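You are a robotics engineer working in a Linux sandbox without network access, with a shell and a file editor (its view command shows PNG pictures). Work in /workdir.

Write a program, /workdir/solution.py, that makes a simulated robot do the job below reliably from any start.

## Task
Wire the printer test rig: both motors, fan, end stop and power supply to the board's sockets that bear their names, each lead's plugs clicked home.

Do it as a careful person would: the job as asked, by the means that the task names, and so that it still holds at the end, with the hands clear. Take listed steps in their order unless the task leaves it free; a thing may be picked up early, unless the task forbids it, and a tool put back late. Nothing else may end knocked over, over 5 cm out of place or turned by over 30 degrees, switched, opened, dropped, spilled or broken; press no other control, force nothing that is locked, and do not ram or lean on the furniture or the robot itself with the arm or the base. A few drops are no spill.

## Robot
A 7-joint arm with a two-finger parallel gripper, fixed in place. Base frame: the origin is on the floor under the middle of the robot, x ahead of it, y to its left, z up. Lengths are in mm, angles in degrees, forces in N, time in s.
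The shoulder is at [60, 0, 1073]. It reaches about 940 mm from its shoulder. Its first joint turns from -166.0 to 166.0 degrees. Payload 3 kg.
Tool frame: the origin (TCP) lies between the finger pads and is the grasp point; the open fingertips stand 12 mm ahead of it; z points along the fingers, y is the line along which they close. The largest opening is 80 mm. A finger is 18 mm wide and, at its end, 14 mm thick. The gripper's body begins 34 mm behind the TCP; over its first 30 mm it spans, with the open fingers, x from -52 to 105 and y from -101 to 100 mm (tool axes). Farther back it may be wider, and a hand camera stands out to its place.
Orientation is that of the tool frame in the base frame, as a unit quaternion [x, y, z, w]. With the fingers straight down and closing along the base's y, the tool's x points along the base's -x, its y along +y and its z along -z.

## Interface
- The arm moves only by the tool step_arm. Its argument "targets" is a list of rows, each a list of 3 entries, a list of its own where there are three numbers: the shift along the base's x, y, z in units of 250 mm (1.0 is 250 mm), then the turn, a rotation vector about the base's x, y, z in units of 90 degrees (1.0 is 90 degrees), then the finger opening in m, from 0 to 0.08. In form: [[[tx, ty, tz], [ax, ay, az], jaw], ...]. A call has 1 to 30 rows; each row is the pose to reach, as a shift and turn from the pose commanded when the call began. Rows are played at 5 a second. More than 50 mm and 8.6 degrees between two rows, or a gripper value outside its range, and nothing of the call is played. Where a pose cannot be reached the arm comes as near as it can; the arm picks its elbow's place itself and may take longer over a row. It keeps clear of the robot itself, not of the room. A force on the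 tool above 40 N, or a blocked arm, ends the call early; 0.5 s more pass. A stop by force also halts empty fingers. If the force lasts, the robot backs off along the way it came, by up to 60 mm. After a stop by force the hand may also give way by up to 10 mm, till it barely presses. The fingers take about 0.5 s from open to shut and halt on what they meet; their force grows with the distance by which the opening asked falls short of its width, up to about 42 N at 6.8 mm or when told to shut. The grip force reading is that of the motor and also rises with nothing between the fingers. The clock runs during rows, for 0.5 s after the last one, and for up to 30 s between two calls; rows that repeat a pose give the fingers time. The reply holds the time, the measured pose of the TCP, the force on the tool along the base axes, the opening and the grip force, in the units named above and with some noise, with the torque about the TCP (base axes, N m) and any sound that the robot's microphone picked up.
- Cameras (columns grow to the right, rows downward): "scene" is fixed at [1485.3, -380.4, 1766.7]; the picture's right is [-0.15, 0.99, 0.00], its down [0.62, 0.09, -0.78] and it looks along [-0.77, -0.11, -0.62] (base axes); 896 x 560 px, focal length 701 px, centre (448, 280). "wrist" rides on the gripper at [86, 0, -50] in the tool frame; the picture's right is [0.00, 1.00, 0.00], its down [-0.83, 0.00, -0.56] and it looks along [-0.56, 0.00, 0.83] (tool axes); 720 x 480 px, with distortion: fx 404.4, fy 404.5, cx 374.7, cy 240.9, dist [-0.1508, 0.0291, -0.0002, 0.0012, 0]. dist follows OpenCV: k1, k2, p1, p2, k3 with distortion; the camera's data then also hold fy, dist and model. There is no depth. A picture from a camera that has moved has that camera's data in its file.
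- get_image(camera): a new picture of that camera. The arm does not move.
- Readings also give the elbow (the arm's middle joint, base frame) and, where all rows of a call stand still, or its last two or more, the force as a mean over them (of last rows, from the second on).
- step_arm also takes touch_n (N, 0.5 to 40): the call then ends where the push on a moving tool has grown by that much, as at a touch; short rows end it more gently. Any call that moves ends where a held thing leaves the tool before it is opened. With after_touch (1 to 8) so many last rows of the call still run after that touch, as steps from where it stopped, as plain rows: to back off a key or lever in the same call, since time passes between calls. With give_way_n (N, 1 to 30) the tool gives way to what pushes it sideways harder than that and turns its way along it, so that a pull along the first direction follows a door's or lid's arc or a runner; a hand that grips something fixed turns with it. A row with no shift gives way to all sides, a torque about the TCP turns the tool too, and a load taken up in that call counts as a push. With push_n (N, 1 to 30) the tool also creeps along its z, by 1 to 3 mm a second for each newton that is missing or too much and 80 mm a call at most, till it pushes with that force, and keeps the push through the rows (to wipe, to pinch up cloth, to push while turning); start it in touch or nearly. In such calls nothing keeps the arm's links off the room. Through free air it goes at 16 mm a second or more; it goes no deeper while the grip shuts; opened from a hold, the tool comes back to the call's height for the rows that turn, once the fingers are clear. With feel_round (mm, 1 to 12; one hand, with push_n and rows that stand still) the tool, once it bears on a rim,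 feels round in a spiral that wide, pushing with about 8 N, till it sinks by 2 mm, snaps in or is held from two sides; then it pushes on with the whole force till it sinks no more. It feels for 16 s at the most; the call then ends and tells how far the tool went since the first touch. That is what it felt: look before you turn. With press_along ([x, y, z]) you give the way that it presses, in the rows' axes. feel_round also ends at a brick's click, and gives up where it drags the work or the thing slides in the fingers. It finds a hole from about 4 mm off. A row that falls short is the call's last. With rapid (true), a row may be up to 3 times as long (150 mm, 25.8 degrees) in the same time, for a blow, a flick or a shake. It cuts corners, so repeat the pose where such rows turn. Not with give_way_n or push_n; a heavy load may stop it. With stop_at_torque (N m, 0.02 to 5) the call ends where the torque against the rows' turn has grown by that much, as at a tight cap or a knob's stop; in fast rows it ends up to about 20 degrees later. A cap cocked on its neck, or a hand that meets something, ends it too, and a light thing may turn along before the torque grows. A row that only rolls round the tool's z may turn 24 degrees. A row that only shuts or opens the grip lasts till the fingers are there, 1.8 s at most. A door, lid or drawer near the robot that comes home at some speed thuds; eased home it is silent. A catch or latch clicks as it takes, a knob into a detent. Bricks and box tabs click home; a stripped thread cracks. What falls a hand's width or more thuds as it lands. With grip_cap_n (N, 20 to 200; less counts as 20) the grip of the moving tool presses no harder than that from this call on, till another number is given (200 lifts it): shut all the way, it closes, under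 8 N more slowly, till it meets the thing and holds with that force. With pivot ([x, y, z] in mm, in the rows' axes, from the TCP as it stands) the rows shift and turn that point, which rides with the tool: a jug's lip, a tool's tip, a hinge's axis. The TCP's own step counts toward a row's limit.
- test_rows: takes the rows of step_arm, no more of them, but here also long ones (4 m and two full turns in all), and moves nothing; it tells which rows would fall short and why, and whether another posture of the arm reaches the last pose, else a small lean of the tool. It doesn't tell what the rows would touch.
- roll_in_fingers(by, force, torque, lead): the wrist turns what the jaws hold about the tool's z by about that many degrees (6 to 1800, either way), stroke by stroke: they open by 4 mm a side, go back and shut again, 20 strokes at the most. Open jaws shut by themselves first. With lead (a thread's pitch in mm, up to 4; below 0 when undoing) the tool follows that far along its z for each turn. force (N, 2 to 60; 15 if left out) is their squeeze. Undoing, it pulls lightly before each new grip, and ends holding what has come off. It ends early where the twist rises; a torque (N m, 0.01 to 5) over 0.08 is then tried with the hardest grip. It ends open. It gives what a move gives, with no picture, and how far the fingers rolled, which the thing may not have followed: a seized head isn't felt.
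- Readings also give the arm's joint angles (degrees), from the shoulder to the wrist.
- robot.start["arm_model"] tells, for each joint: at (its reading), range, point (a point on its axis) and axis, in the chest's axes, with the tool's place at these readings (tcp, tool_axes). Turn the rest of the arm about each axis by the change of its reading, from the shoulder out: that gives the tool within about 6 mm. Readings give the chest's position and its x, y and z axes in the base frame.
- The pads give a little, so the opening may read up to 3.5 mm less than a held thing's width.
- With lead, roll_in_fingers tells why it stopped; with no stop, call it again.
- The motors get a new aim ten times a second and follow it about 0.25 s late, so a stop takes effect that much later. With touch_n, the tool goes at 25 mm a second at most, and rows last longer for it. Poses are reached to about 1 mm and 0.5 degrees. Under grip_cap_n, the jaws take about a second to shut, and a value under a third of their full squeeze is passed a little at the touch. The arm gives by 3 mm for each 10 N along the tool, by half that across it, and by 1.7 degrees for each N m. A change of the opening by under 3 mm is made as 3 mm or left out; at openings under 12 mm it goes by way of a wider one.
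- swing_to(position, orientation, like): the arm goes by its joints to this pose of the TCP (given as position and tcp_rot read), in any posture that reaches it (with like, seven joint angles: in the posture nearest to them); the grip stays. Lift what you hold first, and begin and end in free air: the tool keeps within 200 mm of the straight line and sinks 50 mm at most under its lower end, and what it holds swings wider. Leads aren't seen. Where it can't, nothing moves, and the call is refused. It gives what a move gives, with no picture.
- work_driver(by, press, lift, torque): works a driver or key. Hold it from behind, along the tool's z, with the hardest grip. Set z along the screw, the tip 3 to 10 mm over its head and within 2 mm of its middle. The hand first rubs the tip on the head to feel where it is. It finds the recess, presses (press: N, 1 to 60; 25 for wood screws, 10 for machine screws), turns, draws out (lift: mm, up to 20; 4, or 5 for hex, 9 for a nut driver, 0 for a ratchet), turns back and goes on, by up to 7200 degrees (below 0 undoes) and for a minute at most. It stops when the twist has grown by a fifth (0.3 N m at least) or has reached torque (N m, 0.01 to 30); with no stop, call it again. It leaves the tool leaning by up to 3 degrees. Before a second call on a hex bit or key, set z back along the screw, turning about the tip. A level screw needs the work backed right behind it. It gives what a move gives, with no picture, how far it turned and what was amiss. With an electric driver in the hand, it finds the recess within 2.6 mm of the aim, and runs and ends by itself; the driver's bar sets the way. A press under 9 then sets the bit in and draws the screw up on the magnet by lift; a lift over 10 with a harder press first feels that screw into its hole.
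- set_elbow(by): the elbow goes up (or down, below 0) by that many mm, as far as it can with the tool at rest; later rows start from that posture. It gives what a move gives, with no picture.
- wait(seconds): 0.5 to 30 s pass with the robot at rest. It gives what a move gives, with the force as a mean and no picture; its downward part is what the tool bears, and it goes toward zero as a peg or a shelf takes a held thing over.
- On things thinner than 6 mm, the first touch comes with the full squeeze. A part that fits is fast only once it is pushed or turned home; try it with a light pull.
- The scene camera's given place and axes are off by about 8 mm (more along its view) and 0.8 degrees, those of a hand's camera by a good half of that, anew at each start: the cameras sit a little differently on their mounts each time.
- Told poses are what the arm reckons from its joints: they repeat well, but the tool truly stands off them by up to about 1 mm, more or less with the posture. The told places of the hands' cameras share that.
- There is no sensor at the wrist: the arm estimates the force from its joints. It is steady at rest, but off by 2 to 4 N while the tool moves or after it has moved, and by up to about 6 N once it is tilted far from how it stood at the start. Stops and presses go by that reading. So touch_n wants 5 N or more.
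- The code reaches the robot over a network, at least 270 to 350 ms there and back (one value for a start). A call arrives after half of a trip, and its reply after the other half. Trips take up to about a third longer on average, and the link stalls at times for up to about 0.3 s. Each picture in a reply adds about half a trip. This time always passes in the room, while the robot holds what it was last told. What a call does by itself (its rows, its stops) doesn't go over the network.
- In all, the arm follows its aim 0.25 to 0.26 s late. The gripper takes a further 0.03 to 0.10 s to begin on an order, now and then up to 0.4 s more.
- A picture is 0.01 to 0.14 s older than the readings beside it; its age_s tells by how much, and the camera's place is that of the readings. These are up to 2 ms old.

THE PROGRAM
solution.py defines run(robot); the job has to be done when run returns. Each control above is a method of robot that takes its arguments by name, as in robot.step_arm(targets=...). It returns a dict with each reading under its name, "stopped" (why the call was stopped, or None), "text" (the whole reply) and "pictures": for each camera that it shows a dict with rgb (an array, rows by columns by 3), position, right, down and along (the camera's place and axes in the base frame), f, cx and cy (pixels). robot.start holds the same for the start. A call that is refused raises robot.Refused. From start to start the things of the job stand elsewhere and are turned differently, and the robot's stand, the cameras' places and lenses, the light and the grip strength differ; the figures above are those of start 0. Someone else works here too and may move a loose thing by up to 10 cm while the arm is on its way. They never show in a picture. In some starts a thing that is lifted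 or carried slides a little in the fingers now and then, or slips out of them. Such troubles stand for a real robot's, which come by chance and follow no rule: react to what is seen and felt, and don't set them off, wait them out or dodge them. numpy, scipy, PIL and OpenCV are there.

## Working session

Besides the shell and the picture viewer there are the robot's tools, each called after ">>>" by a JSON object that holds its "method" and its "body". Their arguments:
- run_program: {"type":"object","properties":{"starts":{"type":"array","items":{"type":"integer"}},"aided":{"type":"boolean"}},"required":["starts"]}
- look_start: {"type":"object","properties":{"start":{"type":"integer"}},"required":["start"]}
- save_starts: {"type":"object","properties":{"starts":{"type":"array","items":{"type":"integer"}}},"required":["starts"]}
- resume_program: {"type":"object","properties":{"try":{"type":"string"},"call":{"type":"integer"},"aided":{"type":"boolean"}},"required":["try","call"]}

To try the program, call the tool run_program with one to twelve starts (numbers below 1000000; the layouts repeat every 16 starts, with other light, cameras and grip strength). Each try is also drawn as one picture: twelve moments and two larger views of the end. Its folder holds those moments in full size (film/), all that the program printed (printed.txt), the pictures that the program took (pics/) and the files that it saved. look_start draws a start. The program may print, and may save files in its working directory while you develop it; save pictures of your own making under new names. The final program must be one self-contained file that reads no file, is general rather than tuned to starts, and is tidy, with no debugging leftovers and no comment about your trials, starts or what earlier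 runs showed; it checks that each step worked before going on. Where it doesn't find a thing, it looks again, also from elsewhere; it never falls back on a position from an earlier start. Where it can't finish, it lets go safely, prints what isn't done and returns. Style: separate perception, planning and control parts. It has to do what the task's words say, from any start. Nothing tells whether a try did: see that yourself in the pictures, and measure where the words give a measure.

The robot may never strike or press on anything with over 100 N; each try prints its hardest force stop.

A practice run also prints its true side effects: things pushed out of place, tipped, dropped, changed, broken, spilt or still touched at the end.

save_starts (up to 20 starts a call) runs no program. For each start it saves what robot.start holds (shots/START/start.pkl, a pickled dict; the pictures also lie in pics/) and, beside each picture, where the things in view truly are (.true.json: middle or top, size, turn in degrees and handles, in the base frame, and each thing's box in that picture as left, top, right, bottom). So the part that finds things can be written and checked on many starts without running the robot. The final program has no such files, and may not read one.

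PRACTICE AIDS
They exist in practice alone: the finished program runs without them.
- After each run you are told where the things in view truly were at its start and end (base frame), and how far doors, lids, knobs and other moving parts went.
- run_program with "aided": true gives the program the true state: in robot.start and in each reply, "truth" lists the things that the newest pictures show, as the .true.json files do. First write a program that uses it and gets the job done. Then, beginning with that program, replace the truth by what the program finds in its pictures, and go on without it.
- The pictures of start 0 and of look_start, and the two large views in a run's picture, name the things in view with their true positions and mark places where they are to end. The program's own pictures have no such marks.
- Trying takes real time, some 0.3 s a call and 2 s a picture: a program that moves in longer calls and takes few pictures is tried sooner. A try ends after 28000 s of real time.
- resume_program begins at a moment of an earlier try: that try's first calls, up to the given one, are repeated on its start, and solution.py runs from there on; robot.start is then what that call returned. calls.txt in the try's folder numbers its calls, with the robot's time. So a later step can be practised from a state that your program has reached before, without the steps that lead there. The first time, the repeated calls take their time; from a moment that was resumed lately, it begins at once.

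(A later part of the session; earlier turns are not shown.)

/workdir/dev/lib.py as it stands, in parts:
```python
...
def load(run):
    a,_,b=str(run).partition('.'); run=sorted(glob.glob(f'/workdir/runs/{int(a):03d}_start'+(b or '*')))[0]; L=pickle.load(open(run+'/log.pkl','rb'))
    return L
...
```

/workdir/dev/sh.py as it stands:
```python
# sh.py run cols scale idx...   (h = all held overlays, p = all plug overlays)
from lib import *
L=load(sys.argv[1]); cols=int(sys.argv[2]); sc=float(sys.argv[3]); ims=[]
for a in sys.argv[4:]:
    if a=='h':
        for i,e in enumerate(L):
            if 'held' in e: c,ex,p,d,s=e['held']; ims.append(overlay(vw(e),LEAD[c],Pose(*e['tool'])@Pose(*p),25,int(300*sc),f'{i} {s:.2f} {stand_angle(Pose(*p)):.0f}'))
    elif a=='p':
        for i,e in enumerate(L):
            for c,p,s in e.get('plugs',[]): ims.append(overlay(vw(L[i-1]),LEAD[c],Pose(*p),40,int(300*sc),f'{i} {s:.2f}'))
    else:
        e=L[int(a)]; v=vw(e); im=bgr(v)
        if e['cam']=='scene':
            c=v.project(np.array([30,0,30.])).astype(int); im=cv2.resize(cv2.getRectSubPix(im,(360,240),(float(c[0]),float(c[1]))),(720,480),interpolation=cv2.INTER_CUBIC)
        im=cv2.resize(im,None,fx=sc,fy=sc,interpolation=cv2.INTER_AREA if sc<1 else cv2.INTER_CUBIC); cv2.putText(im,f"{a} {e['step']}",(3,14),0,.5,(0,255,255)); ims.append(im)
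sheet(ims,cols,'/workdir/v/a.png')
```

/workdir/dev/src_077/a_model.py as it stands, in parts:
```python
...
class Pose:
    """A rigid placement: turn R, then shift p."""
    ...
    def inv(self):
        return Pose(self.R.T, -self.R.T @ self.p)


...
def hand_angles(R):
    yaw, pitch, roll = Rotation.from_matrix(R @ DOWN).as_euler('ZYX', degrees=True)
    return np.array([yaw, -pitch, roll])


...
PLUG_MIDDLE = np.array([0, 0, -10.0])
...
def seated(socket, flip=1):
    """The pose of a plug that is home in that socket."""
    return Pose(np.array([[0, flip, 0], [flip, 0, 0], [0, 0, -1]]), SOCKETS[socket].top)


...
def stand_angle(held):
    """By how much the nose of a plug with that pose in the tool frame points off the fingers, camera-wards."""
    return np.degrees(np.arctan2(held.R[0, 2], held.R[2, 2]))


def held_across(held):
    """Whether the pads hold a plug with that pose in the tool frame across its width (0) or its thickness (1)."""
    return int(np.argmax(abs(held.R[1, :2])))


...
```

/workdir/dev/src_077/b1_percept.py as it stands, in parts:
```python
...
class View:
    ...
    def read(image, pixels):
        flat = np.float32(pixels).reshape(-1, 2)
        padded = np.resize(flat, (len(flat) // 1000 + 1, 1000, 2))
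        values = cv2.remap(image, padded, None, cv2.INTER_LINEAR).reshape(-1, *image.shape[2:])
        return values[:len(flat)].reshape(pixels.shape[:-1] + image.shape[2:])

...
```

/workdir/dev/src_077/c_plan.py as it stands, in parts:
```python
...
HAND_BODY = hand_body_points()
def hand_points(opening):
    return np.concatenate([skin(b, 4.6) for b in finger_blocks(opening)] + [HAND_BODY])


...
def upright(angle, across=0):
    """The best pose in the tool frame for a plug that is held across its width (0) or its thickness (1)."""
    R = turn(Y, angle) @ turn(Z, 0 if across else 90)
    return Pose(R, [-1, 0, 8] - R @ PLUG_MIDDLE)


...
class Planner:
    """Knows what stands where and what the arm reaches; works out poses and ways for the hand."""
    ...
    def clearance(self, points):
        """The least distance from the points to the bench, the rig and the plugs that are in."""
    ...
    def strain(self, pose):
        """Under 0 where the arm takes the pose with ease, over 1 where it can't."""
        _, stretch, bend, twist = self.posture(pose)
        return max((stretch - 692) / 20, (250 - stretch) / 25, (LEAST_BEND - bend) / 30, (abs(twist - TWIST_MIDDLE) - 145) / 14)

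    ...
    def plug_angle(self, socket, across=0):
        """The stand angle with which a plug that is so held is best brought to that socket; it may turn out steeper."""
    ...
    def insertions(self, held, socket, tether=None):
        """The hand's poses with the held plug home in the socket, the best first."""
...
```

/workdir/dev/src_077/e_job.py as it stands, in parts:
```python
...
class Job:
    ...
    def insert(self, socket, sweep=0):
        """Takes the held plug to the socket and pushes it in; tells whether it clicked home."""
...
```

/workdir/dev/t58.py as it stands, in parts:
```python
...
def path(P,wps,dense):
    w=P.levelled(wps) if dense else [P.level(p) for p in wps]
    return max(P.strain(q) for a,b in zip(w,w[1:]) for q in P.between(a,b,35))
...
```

```bash
cd /workdir; cat src/c_plan*
```

```text
# ======================================================================================================
# Planning
# ======================================================================================================

Grasp = namedtuple('Grasp', 'pose approach opening width held cost')
Wall = namedtuple('Wall', 'point height')
Posture = namedtuple('Posture', 'azimuth stretch bend twist')

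STAND_ANGLES = (25, 21, 17, 13, 9, 5)           # between the fingers and a plug that has been stood up
READY = 11                                      # how far off that angle a plug still goes in with ease
STEEPEST = 105                                  # the greatest angle from which it can be stood up
OVERSHOOT = 2                                   # makes up for the pads' give while a plug is stood up
LEAST_HOOK = 3.2                                # how far at least its nose has to reach down behind the wall
LEAST_BEND = 16                                 # with a straighter wrist the arm's last joints wind up
MOST_CANT = (23, 33)                            # beyond it the pads jam on a plug's edges: across its width, its thickness
BODY_MARGIN = 3
APPROACH = 45                                   # the length of the straight way in to a grasp
DRAG = 45                                       # how far a plug is drawn over the bench to free it
FREE_BENCH = (-70, 150)                         # from where to where along x a plug may be drawn
PINCH_OPENING = 14                              # the fingers' opening round a cord
HOPELESS = 20                                   # the cost of a grasp that only serves to move a plug
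SHALLOW = 80                                    # mm2: with less of a plug between the pads, that is all a grasp does
ON_SUPPLY = (105, 141, 41)
# Level places within a cord's length of each socket, where the lead's other plug can wait.
PARKING = {
    'board Y MOTOR': [ON_SUPPLY], 'Y MOTOR': [(70, -205, 0)],
    'board FAN': [(98, 146, 41)], 'FAN': [(75, -230, 0)],
    'board POWER': [(70, 225, 0), ON_SUPPLY], 'POWER SUPPLY': [(65, 235, 0)],
    'board X MOTOR': [(85, -230, 0), (30, -230, 0)], 'X MOTOR': [(85, 150, 41)],
    'board END STOP': [(80, -218, 0), (30, -212, 0)], 'END STOP': [(60, -250, 0)],
}
GRASP_ANGLES = np.array(list(itertools.product(range(0, 360, 10), (-30, -20, -10, 0, 8, 16, 24, 32), range(-24, 25, 8))))
GRASP_TURNS = np.array([hand_turn(*angles) for angles in GRASP_ANGLES])


def hand_body_points():
    grow = np.array([[-BODY_MARGIN], [BODY_MARGIN]])
    rim = np.concatenate([np.linspace(a, b, 8) for a, b in zip(CAMERA_OUTLINE, CAMERA_OUTLINE[1:])])
    camera = [np.c_[rim[:, 0] + 1, np.full(len(rim), y), rim[:, 1] + BODY_MARGIN] for y in (-15, -5, 5, 15)]
    return np.concatenate([skin(b + grow, step) for b, step in zip(HAND_BLOCKS, (9, 10, 25))] + camera)


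HAND_BODY = hand_body_points()


def hand_points(opening):
    return np.concatenate([skin(b, 4.6) for b in finger_blocks(opening)] + [HAND_BODY])


def plug_points(lead):
    return np.concatenate([skin(PLUG_BODY, 5), skin(nose_box(lead), 4)])


def upright(angle, across=0):
    """The best pose in the tool frame for a plug that is held across its width (0) or its thickness (1)."""
    R = turn(Y, angle) @ turn(Z, 0 if across else 90)
    return Pose(R, [-1, 0, 8] - R @ PLUG_MIDDLE)


def winding(pose, tether):
    """How far a cord has to go round the fingers from the held plug to the place where it is fast."""
    return 0.0 if tether is None else wrap(heading(tether - pose.p) - hand_angles(pose.R)[0])


def swivel(held, degrees):
    """A held plug after a small turn by a push on its nose: it turns about a point behind the pads' patch."""
    R = turn(Y, degrees)
    centre = pad_patch(held)[0] - Z * 3
    return Pose(R, centre - R @ centre) @ held


class Swing:
    """How the hand turns a held plug about its nose, which is hooked behind a wall that looks along y."""

    def __init__(self, lead, held, goal, wall, lean, margin):
        self.wall, self.lean, self.turns, self.tips, self.plugs = wall, lean, [], [], []
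        nose = corners(nose_box(lead))[1::2]
        tip = nose[np.argmax(held(nose) @ turn(Y, stand_angle(held)) @ X)]
        start, end = stand_angle(held), goal - OVERSHOOT
        self.depth = 6.0
        for angle in np.linspace(start, end, max(2, int((start - end) / 4) + 2)):
            R = hand_turn(90, np.interp(angle - end, (0, 50), (min(lean, end + 6), lean)))
            held = swivel(held, angle - stand_angle(held))
            self.turns.append(R)
            self.plugs.append(held)
            self.tips.append(held(tip) * [1, 0, 1])
            _, ahead, above = R @ (PAD[1] * [1, 0, 1] - self.tips[-1])
            self.depth = min(self.depth, wall.height - np.ptp(held(nose) @ R[2]), above - margin if ahead < 0.5 else np.inf)
        self.depth = max(self.depth, LEAST_HOOK)
        self.last = len(self.turns) - 1

    def pose(self, step, ahead=0):
        """The hand's pose that pushes the plug on by some steps, yet stays as low as the step that it is at."""
        k = min(step + ahead, self.last)
        R = self.turns[k]
        aside, down = R @ self.tips[k], R @ self.tips[step] + Z * self.depth
        return Pose(R, self.wall.point - [*aside[:2], down[2]])

    def step_at(self, pose):
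        """How many steps the wall must have turned the plug with the hand at that pose."""
        return max(0, int((pose(self.tips)[:, 1] < self.wall.point[1] + 0.4).sum()) - 1)


class Planner:
    """Knows what stands where and what the arm reaches; works out poses and ways for the hand."""

    def __init__(self, shoulder):
        self.shoulder = shoulder
        self.plugged = set()

    # ---- room and reach

    def clearance(self, points):
        """The least distance from the points to the bench, the rig and the plugs that are in."""
        blocks = [BENCH, *PARTS.values(), *BEHIND_RIG]
        for name in self.plugged:
            blocks += [box(-5.5, 5.5, -8, 8, 0, 20) + SOCKETS[name].top, box(-3, 3, -3, 3, 20, 29) + SOCKETS[name].top]
        points = points[points[:, 2] < 130]
        if not len(points):
            return 30.0
        low, high = points.min(0) - 30, points.max(0) + 30
        near = [b for b in blocks if (b[0] < high).all() and (b[1] > low).all()]
        return min([30.0] + [box_distance(points[points[:, 2] < b[1, 2] + 30], b).min(initial=30) for b in near])

    def yaw_middle(self, p):
        """The hand's yaw at which its last joint is in the middle of its range."""
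        return heading(p - self.shoulder) - TWIST_MIDDLE

    def posture(self, pose):
        """With the elbow up: the wrist's bearing and distance from the shoulder, its bend and the last joint."""
        along = pose.R[:, 2]
        flange = pose.p - HAND_LENGTH * along - self.shoulder
        forearm, first = flange, None
        for _ in range(4):
            outward = forearm - along * (forearm @ along)
            wrist = flange - WRIST_OFFSET * outward / norm(outward)
            stretch, azimuth = norm(wrist), heading(wrist)
            d = np.clip(stretch, 100, UPPER_ARM + FOREARM - 1)
            at_wrist = np.arccos((d * d + FOREARM ** 2 - UPPER_ARM ** 2) / (2 * d * FOREARM))
            slope = np.arcsin(wrist[2] / stretch) - at_wrist - np.radians(FOREARM_OFFSET)
            forearm = np.r_[wrist[:2] / norm(wrist[:2]) * np.cos(slope), np.sin(slope)]
            bend = np.degrees(np.arccos(forearm @ along))
            first = first or Posture(azimuth, stretch, 0.0, wrap(azimuth - hand_angles(pose.R)[0], TWIST_MIDDLE))
            if bend < 12 or forearm @ outward < 0:
                return first._replace(bend=bend * np.sign(forearm @ outward))
        twist = np.degrees(np.arctan2(outward @ pose.R[:, 1], -outward @ pose.R[:, 0]))
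        return Posture(azimuth, stretch, bend, wrap(twist, TWIST_MIDDLE))

    def strain(self, pose):
        """Under 0 where the arm takes the pose with ease, over 1 where it can't."""
        _, stretch, bend, twist = self.posture(pose)
        return max((stretch - 692) / 20, (250 - stretch) / 25, (LEAST_BEND - bend) / 30, (abs(twist - TWIST_MIDDLE) - 145) / 14)

    def eased(self, pose):
        """The pose, leaning as much more as the reach asks, or as much less as keeps the wrist bent."""
        across = turn(Z, heading(pose.p - self.shoulder)) @ Y
        leaning = [Pose(turn(across, -more) @ pose.R, pose.p) for more in sorted(range(-48, 41, 4), key=abs)]
        return next((pose for pose in leaning if self.strain(pose) <= 0), None) or min(leaning, key=self.strain)

    def level(self, pose):
        """The pose with the fingers as nearly straight down as the arm takes with ease."""
        return self.eased(Pose(hand_turn(hand_angles(pose.R)[0]), pose.p))

    def drawn_in(self, pose):
        """A pose high up and beyond the arm's reach gives way towards the shoulder."""
        azimuth, stretch, _, _ = self.posture(pose)
        return pose + turn(Z, azimuth) @ X * 1.2 * min(0.0, 708 - stretch) * ramp(pose.p[2], 110, 150)

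    def tipped(self, place):
        """The hand's pose at that place with its back, the side away from the camera, well down."""
        return self.eased(Pose(hand_turn(90, -55), place))

    def levelled(self, waypoints):
        """The waypoints and enough poses between them, all level, so that the lean follows the hand's turning."""
        legs = zip(waypoints, waypoints[1:])
        return [self.level(pose) for pose in waypoints[:1] + [pose for a, b in legs for pose in self.between(a, b, 250, 40)]]

    def plain_joints(self, pose):
        """About the joint angles for that pose with the elbow up and the shoulder not wound."""
        azimuth, _, bend, twist = self.posture(pose)
        return [azimuth, 0, 0, 110, 0, bend, twist]

    def plug_angle(self, socket, across=0):
        """The stand angle with which a plug that is so held is best brought to that socket; it may turn out steeper."""
        def cost(angle):
            home = seated(socket) @ upright(angle).inv
            strain = max(0.0, self.strain(Pose(hand_turn(0, angle), home.p)))
            return strain + (not self.insertions(upright(angle - READY), socket))

        def cramped(angle):
            return sum(not self.insertions(upright(angle + more, 1), socket) for more in (3, 8))

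        best = min(STAND_ANGLES, key=cost)
        return min(STAND_ANGLES[STAND_ANGLES.index(best):], key=cramped) if across else best

    def takes(self, socket, across):
        """Whether there is room for the hand at that socket with a plug that is so held."""
        return bool(self.insertions(upright(self.plug_angle(socket, across) + 3, across), socket))

    def stands(self, held, socket):
        """Whether the held plug needs no more standing up for that socket."""
        over = stand_angle(held) - self.plug_angle(socket, held_across(held))
        return over < 4 or (over <= READY and bool(self.insertions(held, socket)))

    def between(self, a, b, mm=45.0, degrees=8.0):
        """Poses from a (not included) to b, which keep the last joint within its range."""
        ends = [hand_angles(pose.R) for pose in (a, b)]
        for angles, pose in zip(ends, (a, b)):
            angles[0] = wrap(angles[0], self.yaw_middle(pose.p - HAND_LENGTH * pose.R[:, 2]))
        change = ends[1] - ends[0]
        swing = np.hypot(abs(change[0]) + abs(change[2]), change[1])
        n = max(1, int(np.ceil(max(norm(b.p - a.p) / mm, swing / degrees))))
        return [Pose(hand_turn(*(ends[0] + change * k / n)), a.p + (b.p - a.p) * k / n) for k in range(1, n + 1)]

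    def way(self, start, goal, points, least=0.0, margin=8.0):
        """Waypoints up, across and down, no higher than it takes to keep the points clear."""
        for z in np.arange(max(least, min(start.p[2], goal.p[2])), 300, 10):
            a, b = (pose + Z * max(0, z - pose.p[2]) for pose in (start, goal))
            if all(self.clearance(pose(points)) >= margin for pose in self.between(a, b, 15, 10)):
                return [a, b, goal]
        return [start, goal]

    def view(self, target, distance, yaw=0.0, lean=0.0):
        """The hand's pose that has the target in the middle of its picture; it leans as its reach asks."""
        turns = [hand_turn(yaw, lean + more) for more in sorted(range(-30, 41, 5), key=abs)]
        poses = [Pose(R, np.asarray(target, float) - R @ (CAMERA_AT + distance * CAMERA_ALONG)) for R in turns]
        return min(poses, key=lambda pose: max(0.0, self.strain(pose)))

    def tether(self, lead):
        """Where the lead's cord is fast, if one of its plugs is in."""
        for name in (lead.board, lead.device):
            if name in self.plugged:
                return seated(name)([0, 0, PLUG_RELIEF[0, 2]])
        return None

    def under_cord(self, place):
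        """Whether the cord of a wired lead may run over that place, where a finger would hook it."""
        runs = [np.linspace(SOCKETS[lead.board].top, SOCKETS[lead.device].top, 12)
                for lead in LEADS if {lead.board, lead.device} <= self.plugged]
        return any(norm((points - place)[:, :2], axis=1).min() < 45 for points in runs)

    # ---- picking

    def grasp(self, plug, mates, others, socket, missed):
        """The best way to pick that plug for that socket, or None.

        It keeps clear of its mates, the plugs beside it; it shuns the other points of leads and the missed grasps.
        """
        goals = [self.plug_angle(socket, across) for across in (0, 1)]
        narrow = 4.0 if self.takes(socket, 1) else HOPELESS
        choices = []
        for (_, lean, roll), R in zip(GRASP_ANGLES, turn(Z, heading(-plug.R[:, 2])) @ GRASP_TURNS):
            held = Pose(R.T @ plug.R)
            across = held_across(held)
            skew = np.degrees(np.arccos(min(1.0, abs(held.R[1, across]))))
            angle = stand_angle(held)
            canted = np.degrees(np.arctan2(abs(held.R[1, 1 - across]), abs(held.R[1, across])))
            if skew > 38 or canted > MOST_CANT[across] or abs(angle) > 125:
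                continue
            work = 1.5 + max(0, angle - 90) / 5 if goals[across] < angle < STEEPEST else HOPELESS
            if abs(angle - goals[across]) < READY:
                work = 0.0
            work += sum(4 for pose in missed if norm(pose.p - plug.p) < 25 and norm(pose.R - R) < 0.4)
            choices.append((work + (skew / 12) ** 2 + abs(lean) / 30 + abs(roll) / 10 + narrow * across, R, across, skew))
        best = None
        for cost, R, across, skew in sorted(choices, key=lambda choice: choice[0]):
            if best and cost >= best.cost:
                break
            width = 2 * PLUG_BODY[1, across]
            for spare, more in ((12, 0.0), (6, 1.0)):
                grasp = self.grasp_with(plug, R, width, width + spare + skew / 3, others)
                if grasp and (not best or cost + more + grasp.cost < best.cost) and self.clears(grasp, mates):
                    best = grasp._replace(cost=cost + more + grasp.cost)
        return best

    @staticmethod
    def clears(grasp, plugs):
        """Whether the fingers pass those plugs on their way to the grasp, and shut without them."""
        reach = grasp.opening / 2 + PAD[1, 1]
        swept = box(PAD[0, 0], PAD[1, 0], -reach, reach, -60, PAD[1, 2])
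        return all(box_distance((grasp.pose.inv @ plug)(skin(PLUG_BODY, 3)), swept).min() > 0 for plug in plugs)

    def grasp_with(self, plug, R, width, opening, others=np.zeros((0, 3))):
        """The deepest grasp with the hand so turned; its cost is that of its flaws."""
        angle = stand_angle(Pose(R.T @ plug.R))
        sideways = R @ turn(Y, angle - 90 * np.sign(angle)) @ Z
        pose = Pose(R, plug([0, 0, -13]) - R[:, 2] * 6.3)
        if self.strain(pose) > 1:
            return None
        hand = hand_points(opening)
        for _ in range(7):
            missing = 1.0 - self.clearance(pose(hand))
            if missing < 0.05:
                break
            pose = pose + R[:, 2] * -max(0.4, missing)
        held = self.squared(pose.inv @ plug)
        area = pad_patch(held)[1]
        if missing >= 0.05 or area < 35:
            return None
        for approach in (sideways, R[:, 2]):
            if min(self.clearance((pose + approach * -back)(hand)) for back in (8, 18, 30, APPROACH)) >= 0.9:
                between = box(-10, 10, -opening / 2 - 15, opening / 2 + 15, -25, 16)
                in_the_way = (box_distance(pose.inv(others), between) < 0).sum()
                cost = max(0, 140 - area) / 12 + 2 * max(0, self.strain(pose)) + min(8, np.sqrt(in_the_way))
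                return Grasp(pose, approach, opening, width, held, cost + HOPELESS * (area < SHALLOW))
        return None

    def drags(self, plug, others, missed):
        """The ways to draw a plug from among the leads' other points under the shut fingertips: cost, first and last pose."""
        body, middle, hand = plug(skin(PLUG_BODY, 5)), plug(PLUG_MIDDLE), hand_points(0)
        for angle in range(0, 360, 20):
            way, steps = turn(Z, angle) @ X, np.linspace(0, DRAG, 4)
            top = np.r_[middle[:2], body[:, 2].max() + PAD[1, 2]]
            start = self.level(Pose(hand_turn(wrap(2 * angle) / 2), top + way * 3))
            end = start + way * DRAG
            room = min(self.clearance(np.r_[body + Z * 3, start(hand)] + way * step) for step in steps)
            tried = any(norm(pose.p - start.p) < 7 for pose in missed)
            if room > 0 and not tried and self.strain(end) <= 1 and FREE_BENCH[0] < end.p[0] < FREE_BENCH[1]:
                crowd = sum((norm(others - middle - way * step, axis=1) < 24).sum() for step in steps[1:])
                yield crowd / 20 - self.clearance(end(hand) + Z * 30) + 5 * abs(way @ plug.R[:, 2]), start, end

    def pinch(self, stretches, leads, ends, missed):
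        """The hand's pose that pinches one of those stretches of a cord, near an end and clear of the leads' points."""
        hand, found = hand_points(PINCH_OPENING), []
        between = box(-11, 11, -PINCH_OPENING / 2 - 15, PINCH_OPENING / 2 + 15, -60, 14)
        for (middle, along), side in itertools.product(stretches, (1, -1)):
            pose = self.level(Pose(hand_turn(heading(along * side)), middle))
            pose = pose + pose.R[:, 2] * -3
            for _ in range(4):
                pose = pose + pose.R[:, 2] * min(0.0, self.clearance(pose(hand)))
            depth = PAD[1, 2] - pose.inv(middle)[2]
            if abs(along[2]) > 0.8 or depth < -1 or self.clearance(pose(hand)) < -0.3 or self.strain(pose) > 1:
                continue
            inside = leads[box_distance(pose.inv(leads), between) < 0]
            strays = (norm(np.cross(inside - middle, along), axis=1) > 5).sum()
            far = min([norm(middle - end) for end in ends], default=0)
            awkward = 2 * max(0, self.strain(pose)) + abs(hand_angles(pose.R)[0]) / 180
            tried = sum(norm(other.p - pose.p) < 15 for other in missed)
            cost = strays / 3 + far / 40 + max(0, 5 - depth) / 2 + awkward + HOPELESS * tried
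            found.append((cost, pose))
        return min(found, key=lambda f: f[0])[1] if found else None

    def lay_down(self, points, held, spot, cord):
        """The hand's pose that has the held plug just over a spot: nearly lying, its tail to where its cord goes."""
        flat, yaw = float(np.clip(stand_angle(held) - 90, -30, 30)), heading(cord - spot)
        choices = sorted(itertools.product(range(-150, 151, 15), range(0, 61, 5)), key=lambda c: abs(c[0]) + 2 * c[1])
        poses = [Pose(hand_turn(yaw + aside, flat + more), spot) for aside, more in choices if flat + more <= 40]
        lowered = []
        for pose in sorted(poses, key=lambda pose: max(0.0, self.strain(pose)))[:40]:
            pose = pose + (Z * 25 - pose.R @ held(PLUG_MIDDLE))
            for _ in range(6):
                pose = pose + Z * (1.5 - self.clearance(pose(points)))
            lowered.append(pose)
            if pose(held(corners(PLUG_BODY)))[:, 2].min() < spot[2] + 9:
                return pose
        return min(lowered, key=lambda pose: pose.p[2])

    @staticmethod
    def squared(held):
        """A plug's pose in the tool frame once the pads have closed on it."""
        across = held_across(held)
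        axis = held.R[:, across] * np.sign(held.R[1, across])
        R = Rotation.align_vectors([Y], [axis])[0].as_matrix() @ held.R
        return Pose(R, held(PLUG_MIDDLE) * [1, 0, 1] - R @ PLUG_MIDDLE)

    # ---- standing a plug up between the pads

    def walls(self):
        """Upright faces of the rig that look to the left, over which the hand leans with a well bent wrist."""
        for name, socket in SOCKETS.items():
            if name not in self.plugged:
                yield Wall(socket.top + Y * 9.5, socket.height)
        yield Wall(np.r_[56, PARTS['supply'][1, 1:]], 30)

    def swing(self, lead, held, socket, near, margin=2.2, blocked=()):
        """The best way to stand up a plug that is near that place for that socket, or None.

        The fingertips are to pass over the wall by the margin; swings like the blocked ones come last.
        """
        hand, goal, tether = hand_points(16), self.plug_angle(socket, held_across(held)), self.tether(lead)
        found = []
        for wall, lean in itertools.product(self.walls(), (48, 42, 36, 31)):
            slant = stand_angle(held) - lean
            if slant > 64 or (lean == 48 and slant < 48):
                continue
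            swing = Swing(lead, held, goal, wall, lean, margin)
            start = swing.pose(0) + Y * 3
            poses = [start + Z * 15, swing.pose(swing.last)] + [swing.pose(k) for k in range(0, swing.last, 3)]
            wound = abs(winding(poses[1], tether))
            if tether is not None and norm((start.p - tether)[:2]) + wound / 4 > CORD_LENGTH - 55:
                continue
            strain = max(self.strain(pose) for pose in poses)
            poses += [swing.pose(k, 3) + Z * 1.5 for k in range(0, swing.last, 3)]
            swept = [(start @ held)(skin(PLUG_BODY, 5))] + [pose(hand) for pose in poses]
            if strain > 1 or min(map(self.clearance, swept)) < 0.7:
                continue
            detour = norm((wall.point - near)[:2]) + (0 if tether is None else norm((wall.point - SOCKETS[socket].top)[:2]))
            cost = detour / 70 + max(0, slant - 45) / 5 + 6 - swing.depth + 3 * max(0, strain) + max(0, wound - 150) / 10
            cost += sum(4 + 4 * (lean >= other.lean) for other in blocked if norm(other.wall.point - wall.point) < 1)
            found.append((cost, swing))
        return min(found, key=lambda f: f[0])[1] if found else None

    def layings(self, lead):
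        """The sockets that may take the lead's first plug, each with a place for the second one to wait; on the left first."""
        found, plugged = [], self.plugged
        for first, second in ((lead.board, lead.device), (lead.device, lead.board)):
            self.plugged = plugged - {second} | {first}
            if self.swing(lead, upright(85) + [4, 0, -1.5], second, SOCKETS[first].top):
                found.append(first)
        self.plugged = plugged
        layings = [(first, np.array(spot, float)) for first in found or (lead.board, lead.device) for spot in PARKING[first]]
        return sorted(layings, key=lambda laying: laying[1][1] < 0)

    # ---- plugging in

    def insertions(self, held, socket, tether=None):
        """The hand's poses with the held plug home in the socket, the best first."""
        centred = held + Y * -held(PLUG_MIDDLE)[1]
        hand = hand_points(abs(held.R[1]) @ [16, 11, 0] + 3)
        found = []
        for flip in (1, -1):
            pose = seated(socket, flip) @ centred.inv
            room = min(self.clearance((pose + Z * up)(hand)) for up in (0, 15))
            if room > -0.7 and self.clearance(pose(HAND_BODY)) > 0.5 and self.strain(pose) <= 1:
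                cost = max(0, self.strain(pose)) + abs(hand_angles(pose.R)[0]) / 30 + abs(winding(pose, tether)) / 90
                found.append((cost, seated(socket, flip) @ held.inv))
        return [pose for _, pose in sorted(found, key=lambda f: f[0])]
```

```bash
cd /workdir/dev; python3 sh.py 077.444 3 0.66 48 50 51 52 53 54; cat hook.py | head -150
```

```text
# ---------------- development hook
import pickle,time,traceback
np.set_printoptions(precision=1,suppress=True,linewidth=220)
DBG={}; LOG=[]; G={}; CL=None
def _truth(col=''):
    out=[]; F=G['job'].arm.frame
    for t in G.get('truth') or []:
        if t['name'].endswith('plug') and t['name'].startswith(col):
            y=np.radians(t['yaw']); ti=np.radians(t['tilt']); a=np.array([np.sin(y)*np.sin(ti),-np.cos(y)*np.sin(ti),-np.cos(ti)])
            out.append((F.inv(np.array(t['centre'])+[0,0,.3])-F.R.T@a*.5,F.R.T@a,t))
    return out
def _now(): return f"[{G['n']}|{G['job'].arm.reply['time_s']:.0f}]"
class _R:
    def __init__(s,r): s.r=r; s.start=r.start
    def __getattr__(s,k):
        f=getattr(s.r,k)
        if k=='Refused': return f
        def g(**kw):
            try: r=f(**kw)
            except s.r.Refused as e: print('   REFUSED',k,str(e)[:200]); raise
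            G['n']+=1
            if k=='get_image':
                G['truth']=r.get('truth'); j=G.get('job'); p=dict(r['pictures'][kw['camera']])
                p['rgb']=cv2.imencode('.png',p['rgb'])[1]
                LOG.append(dict(pic=p,cam=kw['camera'],n=G['n'],step=G.get('step'),truth=G['truth'],tool=(j.arm.pose.R,j.arm.pose.p),width=j.arm.width,frame=(j.arm.frame.R,j.arm.frame.p),mount=(j.mount.R,j.mount.p),gains=j.gains,plugged=set(j.plan.plugged)))
            elif k in('step_arm','swing_to','set_elbow'):
                a=G['job'].arm; P=a.frame.inv(r['position']); st=r['stopped'] or ('SHORT' if 'out of reach' in r['text'] else None); h=r.get('heard')
                print(G['n'],G.get('step'),round(r['time_s'],1),len(kw['targets']) if k=='step_arm' else (k,np.round(kw.get('like',0))),kw.get('touch_n',''),P,hand_angles(a.frame.R.T@Rotation.from_quat(r['tcp_rot']).as_matrix()),'F',a.frame.R.T@np.array(r.get('mean force',r['ft_force'])),r['width'],r['grip_force'],np.round(r['joint angles']),'|',re.sub(r'(?m)^(time_s|position|tcp_rot|ft_force|moment|width|grip_force|joint angles|elbow|chest \w+|mean force|joints allow[^:]*):.*$','',r['text']).replace('\n',' ').strip()[:300],file=CL,flush=True)
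                if st or (h and 'snap' not in str(h)) or G.get('push') and 'mean force' in r:
                    print(f"     [{G['n']}]",P,'F',a.frame.R.T@np.array(r.get('mean force',r['ft_force'])),'w',r['width'],r['grip_force'],(st or '')[:70],h or '')
            return r
        return g
def _wrap(cls,name,after=None):
    f=getattr(cls,name) if cls else globals()[name]
    def g(*a,**k):
        old=G.get('step')
        if cls is Job and name!='measure':
            G['step']=name+' '+a[0].lead.colour+' '+' '.join(x for x in a[1:] if isinstance(x,str)); print(_now(),G['step'])
        try: r=f(*a,**k)
        finally: G['step']=old
        if after: after(r,*a,**k)
        return r
    if cls: setattr(cls,name,g)
    else: globals()[name]=g
def _P(p): return (p.R,p.p)
def _plugs(r,views,lead,*a):
    r=[Sighting(p,G['sc'].get(id(p),0)) for p in r]
    LOG[-1].setdefault('plugs',[]).extend((lead.colour,_P(s.pose),s.score) for s in r)
    for s in r:
        m=s.pose(PLUG_MIDDLE); t=min(_truth(lead.colour),key=lambda t:norm(t[0]-m),default=None)
        print(f"   #{len(LOG)-1} plug",m,'dir',round(heading(s.pose.R[:,2])),'dip',round(-np.degrees(np.arcsin(s.pose.R[2,2]))),'roll',round(np.degrees(np.arctan2(abs(s.pose.R[2,0]),abs(s.pose.R[2,1])))),f'sc {s.score:.2f}',*(('err',m-t[0],round(np.degrees(np.arccos(min(1,t[1]@s.pose.R[:,2]))))) if t else ()))
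    if not r: print(f"   #{len(LOG)-1} none; truth",[t[0] for t in _truth(lead.colour)])
def _beta(tool,t,held):
    out=[]
    for a in (t[1],t[1]*[-1,-1,1]):
        a=tool.R.T@a; a=a*np.sign(a@[.7,0,.7]); out.append(round(np.degrees(np.arctan2(a[0],a[2]))))
    return out
def _held(r,view,lead,exp,width,doubt): G['fits'].append((exp,r))
def _grasp(g,pl,plug,mates,others,*a):
    print('   grasp',*((hand_angles(g.pose.R),g.pose.p,'open',round(g.opening),'w',g.width,'cost',round(g.cost,1),'others',len(others)) if g else (None,)))
def _walls(r,*a):
    if (G.get('step') or '').startswith('stand'): print('   wall',r and (r.wall.point.round().tolist(),round(hand_angles(r.turns[0])[1]),float(round(r.depth,1)),r.last)); G['sw']=[]
_sa=Swing.step_at
def _sa2(s,p):
    k=_sa(s,p); a=G['job'].arm; G.setdefault('sw',[]).append(f"{k}/{p.p[1]-a.aim.p[1]:.0f}/{a.force[1]:.0f}/{a.reply['grip_force']:.0f}"); return k
Swing.step_at=_sa2
_me=Job.measure
def _me2(j,*a):
    if G.get('sw'): print('   swing',*G.pop('sw'))
    G['fits']=[]; v=_me(j,*a); m=j.held(PLUG_MIDDLE); LOG[-1]['tool']=_P(v.tool); ex,sc,d=G['fits'][0][0],[f[1].score for f in G['fits'] if f[1].pose is j.held][0],a[0]
    LOG[-1]['held']=(j.lead.colour,_P(ex),_P(j.held),d,sc); t=min(_truth(j.lead.colour),key=lambda t:norm(t[0]-v.tool.p),default=None)
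    print(f"   #{len(LOG)-1} held",m[::2],round(stand_angle(j.held)),'sc',*[f'{f[1].score:.2f}'+(f'@{stand_angle(f[1].pose):.0f}' if len(G['fits'])>1 else '') for f in G['fits']],f'w {j.arm.width:.0f} exp',ex(PLUG_MIDDLE)[::2],round(stand_angle(ex)),*(('true',v.tool.inv(t[0])[::2],_beta(v.tool,t,j.held)) if t else ()))
    return v
Job.measure=_me2
_tr=Job.travel
def _tr2(j,*a,**k):
    _tr(j,*a,**k)
    if k.get('rest')==5 and HANG:
        v=j.view(); print(f"   #{len(LOG)-1} hanging",[t[0]-j.arm.pose.p for t in _truth(j.lead.colour) if norm(t[0]-j.arm.pose.p)>30],hand_angles(j.arm.pose.R))
_wrap(None,'free_strand',lambda r,*a: r[1] is None or print('   crossing',round(r[0]),r[1])); _wrap(Planner,'pinch',lambda r,p,s,l,e,m: print('   pinch',len(s),len(l),r and (r.p,hand_angles(r.R))))
G['sc']={}; _wrap(None,'fit_plug',lambda r,*a:G['sc'].__setitem__(id(r.pose),r.score))
_wrap(None,'rides',lambda r,v,l: r and print(f'   #{len(LOG)-1} rides',[t[0] for t in _truth(l.colour)]))
_wrap(None,'find_hanging',lambda r,v,l,e: print(f'   #{len(LOG)-1} hanging',r if r is None else r-e))
_cp=Arm.change_posture
def _cp2(a,j): o=np.round(a.reply['joint angles']); _cp(a,j); print('   posture',o,'->',np.round(a.reply['joint angles']))
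Arm.change_posture=_cp2
_init=Job.__init__
def _i(s,r): G['job']=s; _init(s,r)
Job.__init__=_i
for _n in ('pick','stand_up','insert','put_down','unplug','check','shed','pinch_cord','lay_out','draw_clear'):
    if hasattr(Job,_n): _wrap(Job,_n)
_wrap(Job,'find_rig',lambda r,j:print('   rig',j.arm.frame.p,round(heading(j.arm.frame.R[:,0]),2),'mount',j.mount.p,np.round(turn_vector(j.mount.R),2).tolist(),np.round(j.gains,2).tolist()))
_wrap(None,'socket_state',lambda r,v,l,s: r=='filled' or print('   state',s,r)); _wrap(None,'find_plugs',_plugs); _wrap(None,'find_held',_held); _wrap(Planner,'grasp',_grasp); _wrap(Planner,'swing',_walls)
def _take(r,j,*a): print('   took w',j.arm.width,'f',j.arm.reply['grip_force'],'off',j.arm.pose.p-a[0].p)
_wrap(None,'find_mouth',lambda r,v,n,*a: print('   mouth',None if r is None else r-SOCKETS[n].top) if (G.get('step') or '').startswith('insert') else None)
_fm=Job.feel_mouth; _sd=Job.set_down; _pu=Job.push
def _sd2(j,h): _sd(j,h); G.setdefault('zs',[]).append(round(float(j.arm.pose.p[2]-h.p[2]),1))
def _fm2(j,h):
    G['zs']=[]; r=_fm(j,h); print('   probes',G['zs'],'->',None if r is None else r.p[:2]-h.p[:2],'hand',hand_angles(h.R)); return r
def _pu2(j,h):
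    G['push']=0; G['zs']=[]; out=[]; n=j.arm.note
    def n2(r): x=n(r); out.append(f"{(j.arm.pose@j.held)(Z*7)[2]-(h@j.held)(Z*7)[2]:.1f}/{j.arm.force[2]:.0f}"); return x
    j.arm.note=n2
    try: r=_pu(j,h)
    finally: del j.arm.note
    print('   push',*out,r,'grip',j.arm.reply['grip_force']); return r
Job.feel_mouth=_fm2; Job.set_down=_sd2; Job.push=_pu2
_t=Job.take
def _t2(j,*a):
    try: _t(j,*a)
    finally: _take(0,j,*a)
Job.take=_t2
_lg=Job.let_go
class Enough(Exception): pass
def _lg2(j):
    G['setbacks']=G.get('setbacks',0)+1
    if G['setbacks']>MAXSET: raise Enough()
    _lg(j)
Job.let_go=_lg2; MAXSET=25
_run=run
def run(robot):
    global CL
    G['n']=0; t=time.process_time(); CL=open('calls.log','w')
    try: _run(_R(robot))
    except Exception: traceback.print_exc(limit=-2)
    finally:
        _R(robot).get_image(camera='scene')
        pickle.dump(LOG,open('log.pkl','wb')); print('cpu',round(time.process_time()-t),'\n'+' '*DOTS+'.')
DOTS=4000
def resumed(robot,run,idx,colour):
    robot.start.setdefault('pictures',{})['wrist']=robot.r.get_image(camera='wrist')['pictures']['wrist']
    if 'arm_model' not in robot.start: robot.start['arm_model']=pickle.load(open('/workdir/shots/1/start.pkl','rb'))['arm_model']
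    job=Job(robot); e=pickle.load(open(f'/workdir/runs/{run}/log.pkl','rb'))[idx]
    job.work_in(Pose(*e['frame'])); job.mount=Pose(*e['mount']); job.gains=e['gains']; job.plan.plugged=set(e['plugged'])
    job.lead=next(l for l in LEADS if l.colour==colour)
    if 'held' in e: job.held=Pose(*e['held'][2]); job.arm.jaw=0
    return job
```

View /workdir/v/a.png

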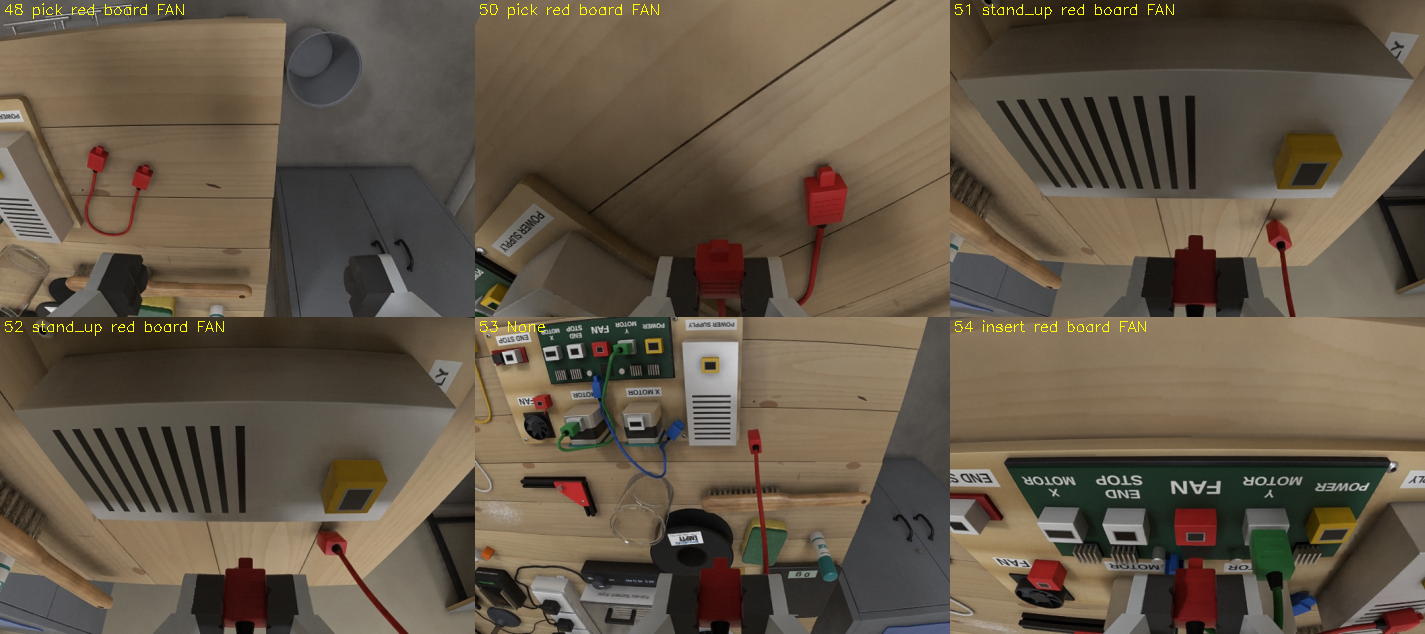

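```bash
cd /workdir/dev; python3 sh.py 077.444 3 0.66 42 43 44 45 46 47; awk '$1>=236 && $1<=280' /workdir/runs/077_start444/calls.log | cut -c1-220
```

```text
236 insert blue board X MOTOR 463.6 2  [ -5.7 -66.8  44.3] [ 0.  24.2  0.2] F [ 2.2 -1.3 10.2] 15.4 27.8 [  1.   2.   1. 152. -11.   2.  13.] | 
237 insert blue board X MOTOR 464.6 1  [ -5.6 -66.8  44.4] [ 0.1 23.9  0.2] F [ 5.7 -1.  -0.7] 15.4 27.8 [  1.   2.   1. 152. -11.   2.  12.] | 
238 insert blue board X MOTOR 466.1 2  [ -6.7 -66.1  44.3] [ 0.1 23.9  0.2] F [ 3.1 -0.7 -0.4] 20.3 0.0 [  1.   2.   1. 152. -11.   2.  12.] | 
239 insert blue board X MOTOR 467.5 3  [-16.4 -66.2  66.9] [ 0.1 23.9  0.2] F [ 1.5 -0.9 -2.3] 20.3 0.1 [  1.  -4.   1. 154.  -7.   6.   9.] | 
240 insert blue board X MOTOR 469.0 3  [-17.3 -66.7 157.3] [ 0.  23.8  0.2] F [ 0.7 -0.8 -1.2] 20.3 0.1 [  3. -16.   0. 150.  -3.  22.   6.] | 
241 pick red board FAN 473.3 11  [ -20.6 -255.   166. ] [-0.2 -0.   0.2] F [ 1.9 -0.   0.5] 79.8 0.1 [ -5.  -5. -13. 128.  -1.  57. -17.] | 
243 pick red board FAN 475.1 2  [ -20.2 -330.2  166.2] [-0.  -0.   0.3] F [-0.6  1.9 -1.8] 79.8 0.1 [ -9.  -0. -17. 122.   0.  58. -26.] | 
245 pick red board FAN 476.8 2  [ -20.1 -405.5  165.5] [-0.2 -0.   0.3] F [0.6 0.1 0.7] 79.8 0.1 [-13.   6. -20. 115.   3.  60. -35.] | 
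247 pick red board FAN 481.9 17  [-19.7 226.  166. ] [-0.2 -0.   0.1] F [ 0.5 -0.6  0.2] 79.8 0.1 [ 17.   7.  17. 114.  -2.  60.  35.] | 
249 pick red board FAN 483.6 2  [-20.2 300.3 166. ] [-0.2 -0.   0. ] F [ 1.7  1.  -1.2] 79.8 0.0 [ 22.  15.  19. 103.  -6.  62.  43.] | 
251 pick red board FAN 485.4 2  [-20.  374.7 165.6] [-0.2 -0.1 -0. ] F [-0.4 -0.6  0.5] 79.8 0.1 [28. 25. 20. 90. -9. 67. 50.] | 
253 pick red board FAN 491.8 8  [ 33.6 225.3  58.6] [-37.8  -0.    0. ] F [ 0.3  0.9 -0.1] 49.7 0.0 [ 21.  22.  11. 109.  -5.  49.  72.] | 
255 pick red board FAN 493.9 2  [ 33.6 225.4  33.6] [-37.8  -0.    0. ] F [2.2 0.6 2.5] 31.8 0.0 [ 21.  24.  10. 110.  -6.  46.  72.] | 
256 pick red board FAN 496.1 7 8 [ 34.  225.6  13. ] [-37.8   0.   -0.1] F [ 1.  -0.1  2.1] 31.8 0.0 [ 22.  26.  10. 110.  -6.  44.  73.] | 
257 pick red board FAN 497.8 2  [ 34.  225.6  13.3] [-37.8   0.   -0.1] F [ 1.1 -0.2  2.3] 15.0 28.8 [ 22.  26.  10. 110.  -6.  44.  73.] | 
258 pick red board FAN 499.1 2  [ 33.7 225.6  43.1] [-37.8   0.   -0.1] F [ 0.3 -0.1 -0.7] 15.0 28.6 [ 21.  24.  10. 110.  -6.  47.  72.] | 
260 stand_up red board FAN 506.7 22  [ 54.9 181.9  72. ] [89.8 42.3  0.2] F [-0.5  0.1 -2.5] 15.0 28.3 [-34.  31.  58. 120.  28.  32. -96.] | 
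261 stand_up red board FAN 508.3 4 8 [ 55.6 182.1  51.3] [89.7 42.1  0.3] F [-1.1 -2.5 -0.8] 15.0 28.1 [-33.  34.  56. 120.  27.  30. -97.] | 
262 stand_up red board FAN 509.9 4  [ 55.2 175.9  51.1] [89.9 42.5  0.2] F [ 0.4  3.7 -1.2] 15.0 28.4 [-34.  34.  57. 121.  27.  30. -98.] | 
263 stand_up red board FAN 511.4 3  [ 53.9 174.6  53.9] [90.4 42.4 -0.1] F [-1.1  8.4 -3.8] 15.0 28.4 [-34.  33.  57. 121.  27.  30. -98.] | 
264 stand_up red board FAN 512.6 2  [ 53.5 173.   55.4] [90.6 42.5 -0.2] F [ 0.5 11.6 -1. ] 15.0 28.7 [-35.  33.  57. 121.  28.  30. -99.] | 
265 stand_up red board FAN 513.8 2  [ 53.4 170.6  56.3] [90.5 42.6 -0. ] F [ 0.2 14.4  1.2] 15.0 28.3 [-35.  33.  58. 121.  28.  31. -99.] | 
266 stand_up red board FAN 515.1 2  [ 54.4 163.9  57. ] [90.1 39.1  0.2] F [-3.8  6.4  2.6] 15.4 20.6 [-33.  30.  55. 121.  25.  32. -96.] | 
267 stand_up red board FAN 516.5 3  [ 54.6 163.6  57.7] [89.9 27.2  0.4] F [-2.4  4.7 -0.2] 15.4 20.3 [-23.  25.  46. 120.  14.  35. -83.] | 
268 stand_up red board FAN 517.8 2  [ 54.8 161.6  58. ] [90.2 21.6  0. ] F [-3.2  5.1  1.4] 15.4 20.0 [-19.  24.  42. 119.   8.  36. -77.] | 
269 stand_up red board FAN 519.0 2  [ 55.2 160.1  59. ] [90.2 17.2  0.3] F [-1.9  4.5 -0.3] 15.4 20.5 [-15.  23.  39. 117.   4.  39. -72.] | 
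270 stand_up red board FAN 520.4 3  [ 54.4 165.7  79.3] [90.1 17.2 -0. ] F [-1.1 -3.  -3.2] 15.4 25.8 [-16.  21.  40. 117.   5.  41. -72.] | 
272 stand_up red board FAN 524.3 3  [ 55.7 162.6  79.3] [90.1 24.4 -0.1] F [-1.  -0.1  0.5] 15.4 25.8 [-21.  22.  44. 118.  14.  38. -81.] | 
273 stand_up red board FAN 525.9 4 8 [ 55.4 162.7  58.9] [90.1 24.3 -0.1] F [ 0.2 -1.3 -0.4] 15.4 26.3 [-20.  24.  42. 119.  12.  35. -81.] | 
274 stand_up red board FAN 527.6 4  [ 55.1 157.5  58.9] [90.4 19.1 -0.2] F [-0.2  5.6  0.3] 15.4 25.4 [-16.  22.  39. 118.   7.  38. -76.] | 
275 stand_up red board FAN 528.8 2  [ 54.9 156.4  59.2] [90.2 17.2  0.2] F [ 0.   6.7 -0.4] 15.4 25.7 [-15.  22.  38. 118.   4.  39. -73.] | 
276 stand_up red board FAN 530.3 3  [ 54.7 161.6  78.4] [89.9 17.   0.3] F [-0.4 -0.9 -0.3] 15.4 25.7 [-15.  20.  38. 117.   5.  41. -73.] | 
278 None 538.7 27  [ 49.7 146.9 305.1] [-0.3  0.1 -0.1] F [0.8 0.3 0. ] 15.4 25.4 [ 1.  8. 25. 92. -4. 80. 26.] | heard: pop, pop
280 None 544.3 21  [-7.   0.3 62.5] [-0.3  7.9  0.1] F [ 0.3 -0.5 -0.1] 15.4 26.1 [ -6.   1.  17. 141.  -4.  30.  14.] | 
```

View /workdir/v/a.png

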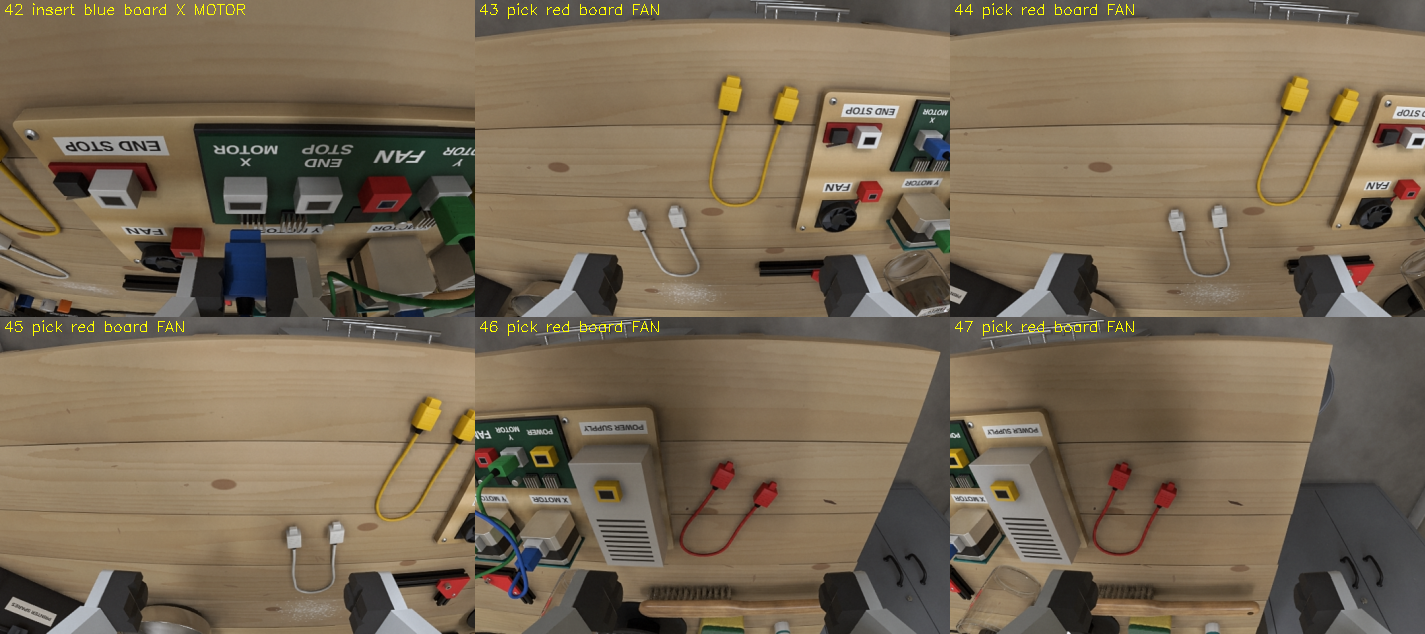

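```bash
cd /workdir; cat dev/mk.sh; cat > dev/t448.py <<'E'
import sys,pickle; sys.path.insert(0,'/workdir')
import numpy as np
src=''.join(open(f'/workdir/src/{n}.py').read() for n in 'a_model b1_percept b2_plugs b3_held c_plan'.split())
exec(src)
np.set_printoptions(precision=1,suppress=True)
L=pickle.load(open('/workdir/runs/077_start448/log.pkl','rb'))
for i in (48,50):
    e=L[i]; F=Pose(*e['frame']); pl=Planner(F.inv(np.array([60,0,1073.]))); pl.plugged=set(e['plugged'])
    held=Pose(*e['held'][2]); print(i,held(PLUG_MIDDLE),stand_angle(held),held_across(held),pl.plug_angle('board FAN',1),pl.plug_angle('board FAN',0), hand_angles(e['tool'][0]))
    centred = held + Y * -held(PLUG_MIDDLE)[1]
    hand = hand_points(abs(held.R[1]) @ [16, 11, 0] + 3)
    for flip in (1,-1):
        pose=seated('board FAN',flip)@centred.inv
        print('  ',hand_angles(pose.R),pose.p,'room',min(pl.clearance((pose + Z * up)(hand)) for up in (0, 15)),'body',pl.clearance(pose(HAND_BODY)),'strain',pl.strain(pose))
for a in range(-16,30,4):
    print(a,[ (np.round(hand_angles(p.R)).tolist()) for p in pl.insertions(upright(a,1),'board FAN')])
E
ls src; python3 dev/t448.py
```

```text
#!/bin/bash
cd /workdir; if [ "$1" = final ]; then cat src/*.py > solution.py; else cat src/*.py dev/hook.py $1 > solution.py; fi; python3 -c "exec(open('solution.py').read())" && wc -l solution.py
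a_model.py
b1_percept.py
b2_plugs.py
b3_held.py
c_plan.py
d_ctrl.py
e_job.py
48 [-7.1 -0.  11.1] -8.380944138780812 1 5 17 [89.9  8.9  0. ]
   [89.8 -8.4 -0. ] [-0.  -5.4 47.2] room 7.47737982682138 body 7.47737982682138 strain -0.9766451669341478
   [-90.2  -8.4  -0. ] [ 0.   5.4 47.2] room 8.536227547036832 body 8.536227547036832 strain -0.9059860982701599
50 [-8.2  0.  12.2] 7.807700109564839 1 5 17 [89.7 -8.3 -0. ]
   [89.8  7.8 -0. ] [-0.  -9.8 46.2] room -2.003912601899515 body -2.003912601899515 strain -0.9028708392129857
   [-90.2   7.8  -0. ] [ 0.   9.8 46.2] room -1.6247018611681412 body -1.6247018611681412 strain 0.42315290790776316
-16 []
-12 [[90.0, -12.0, 0.0]]
-8 [[-90.0, -8.0, 0.0], [90.0, -8.0, 0.0]]
-4 [[-90.0, -4.0, 0.0], [90.0, -4.0, 0.0]]
0 [[-90.0, -0.0, 0.0], [90.0, -0.0, 0.0]]
4 [[90.0, 4.0, 0.0], [-90.0, 4.0, 0.0]]
8 [[90.0, 8.0, 0.0], [-90.0, 8.0, 0.0]]
12 [[-90.0, 12.0, 0.0]]
16 []
20 []
24 []
28 []
```

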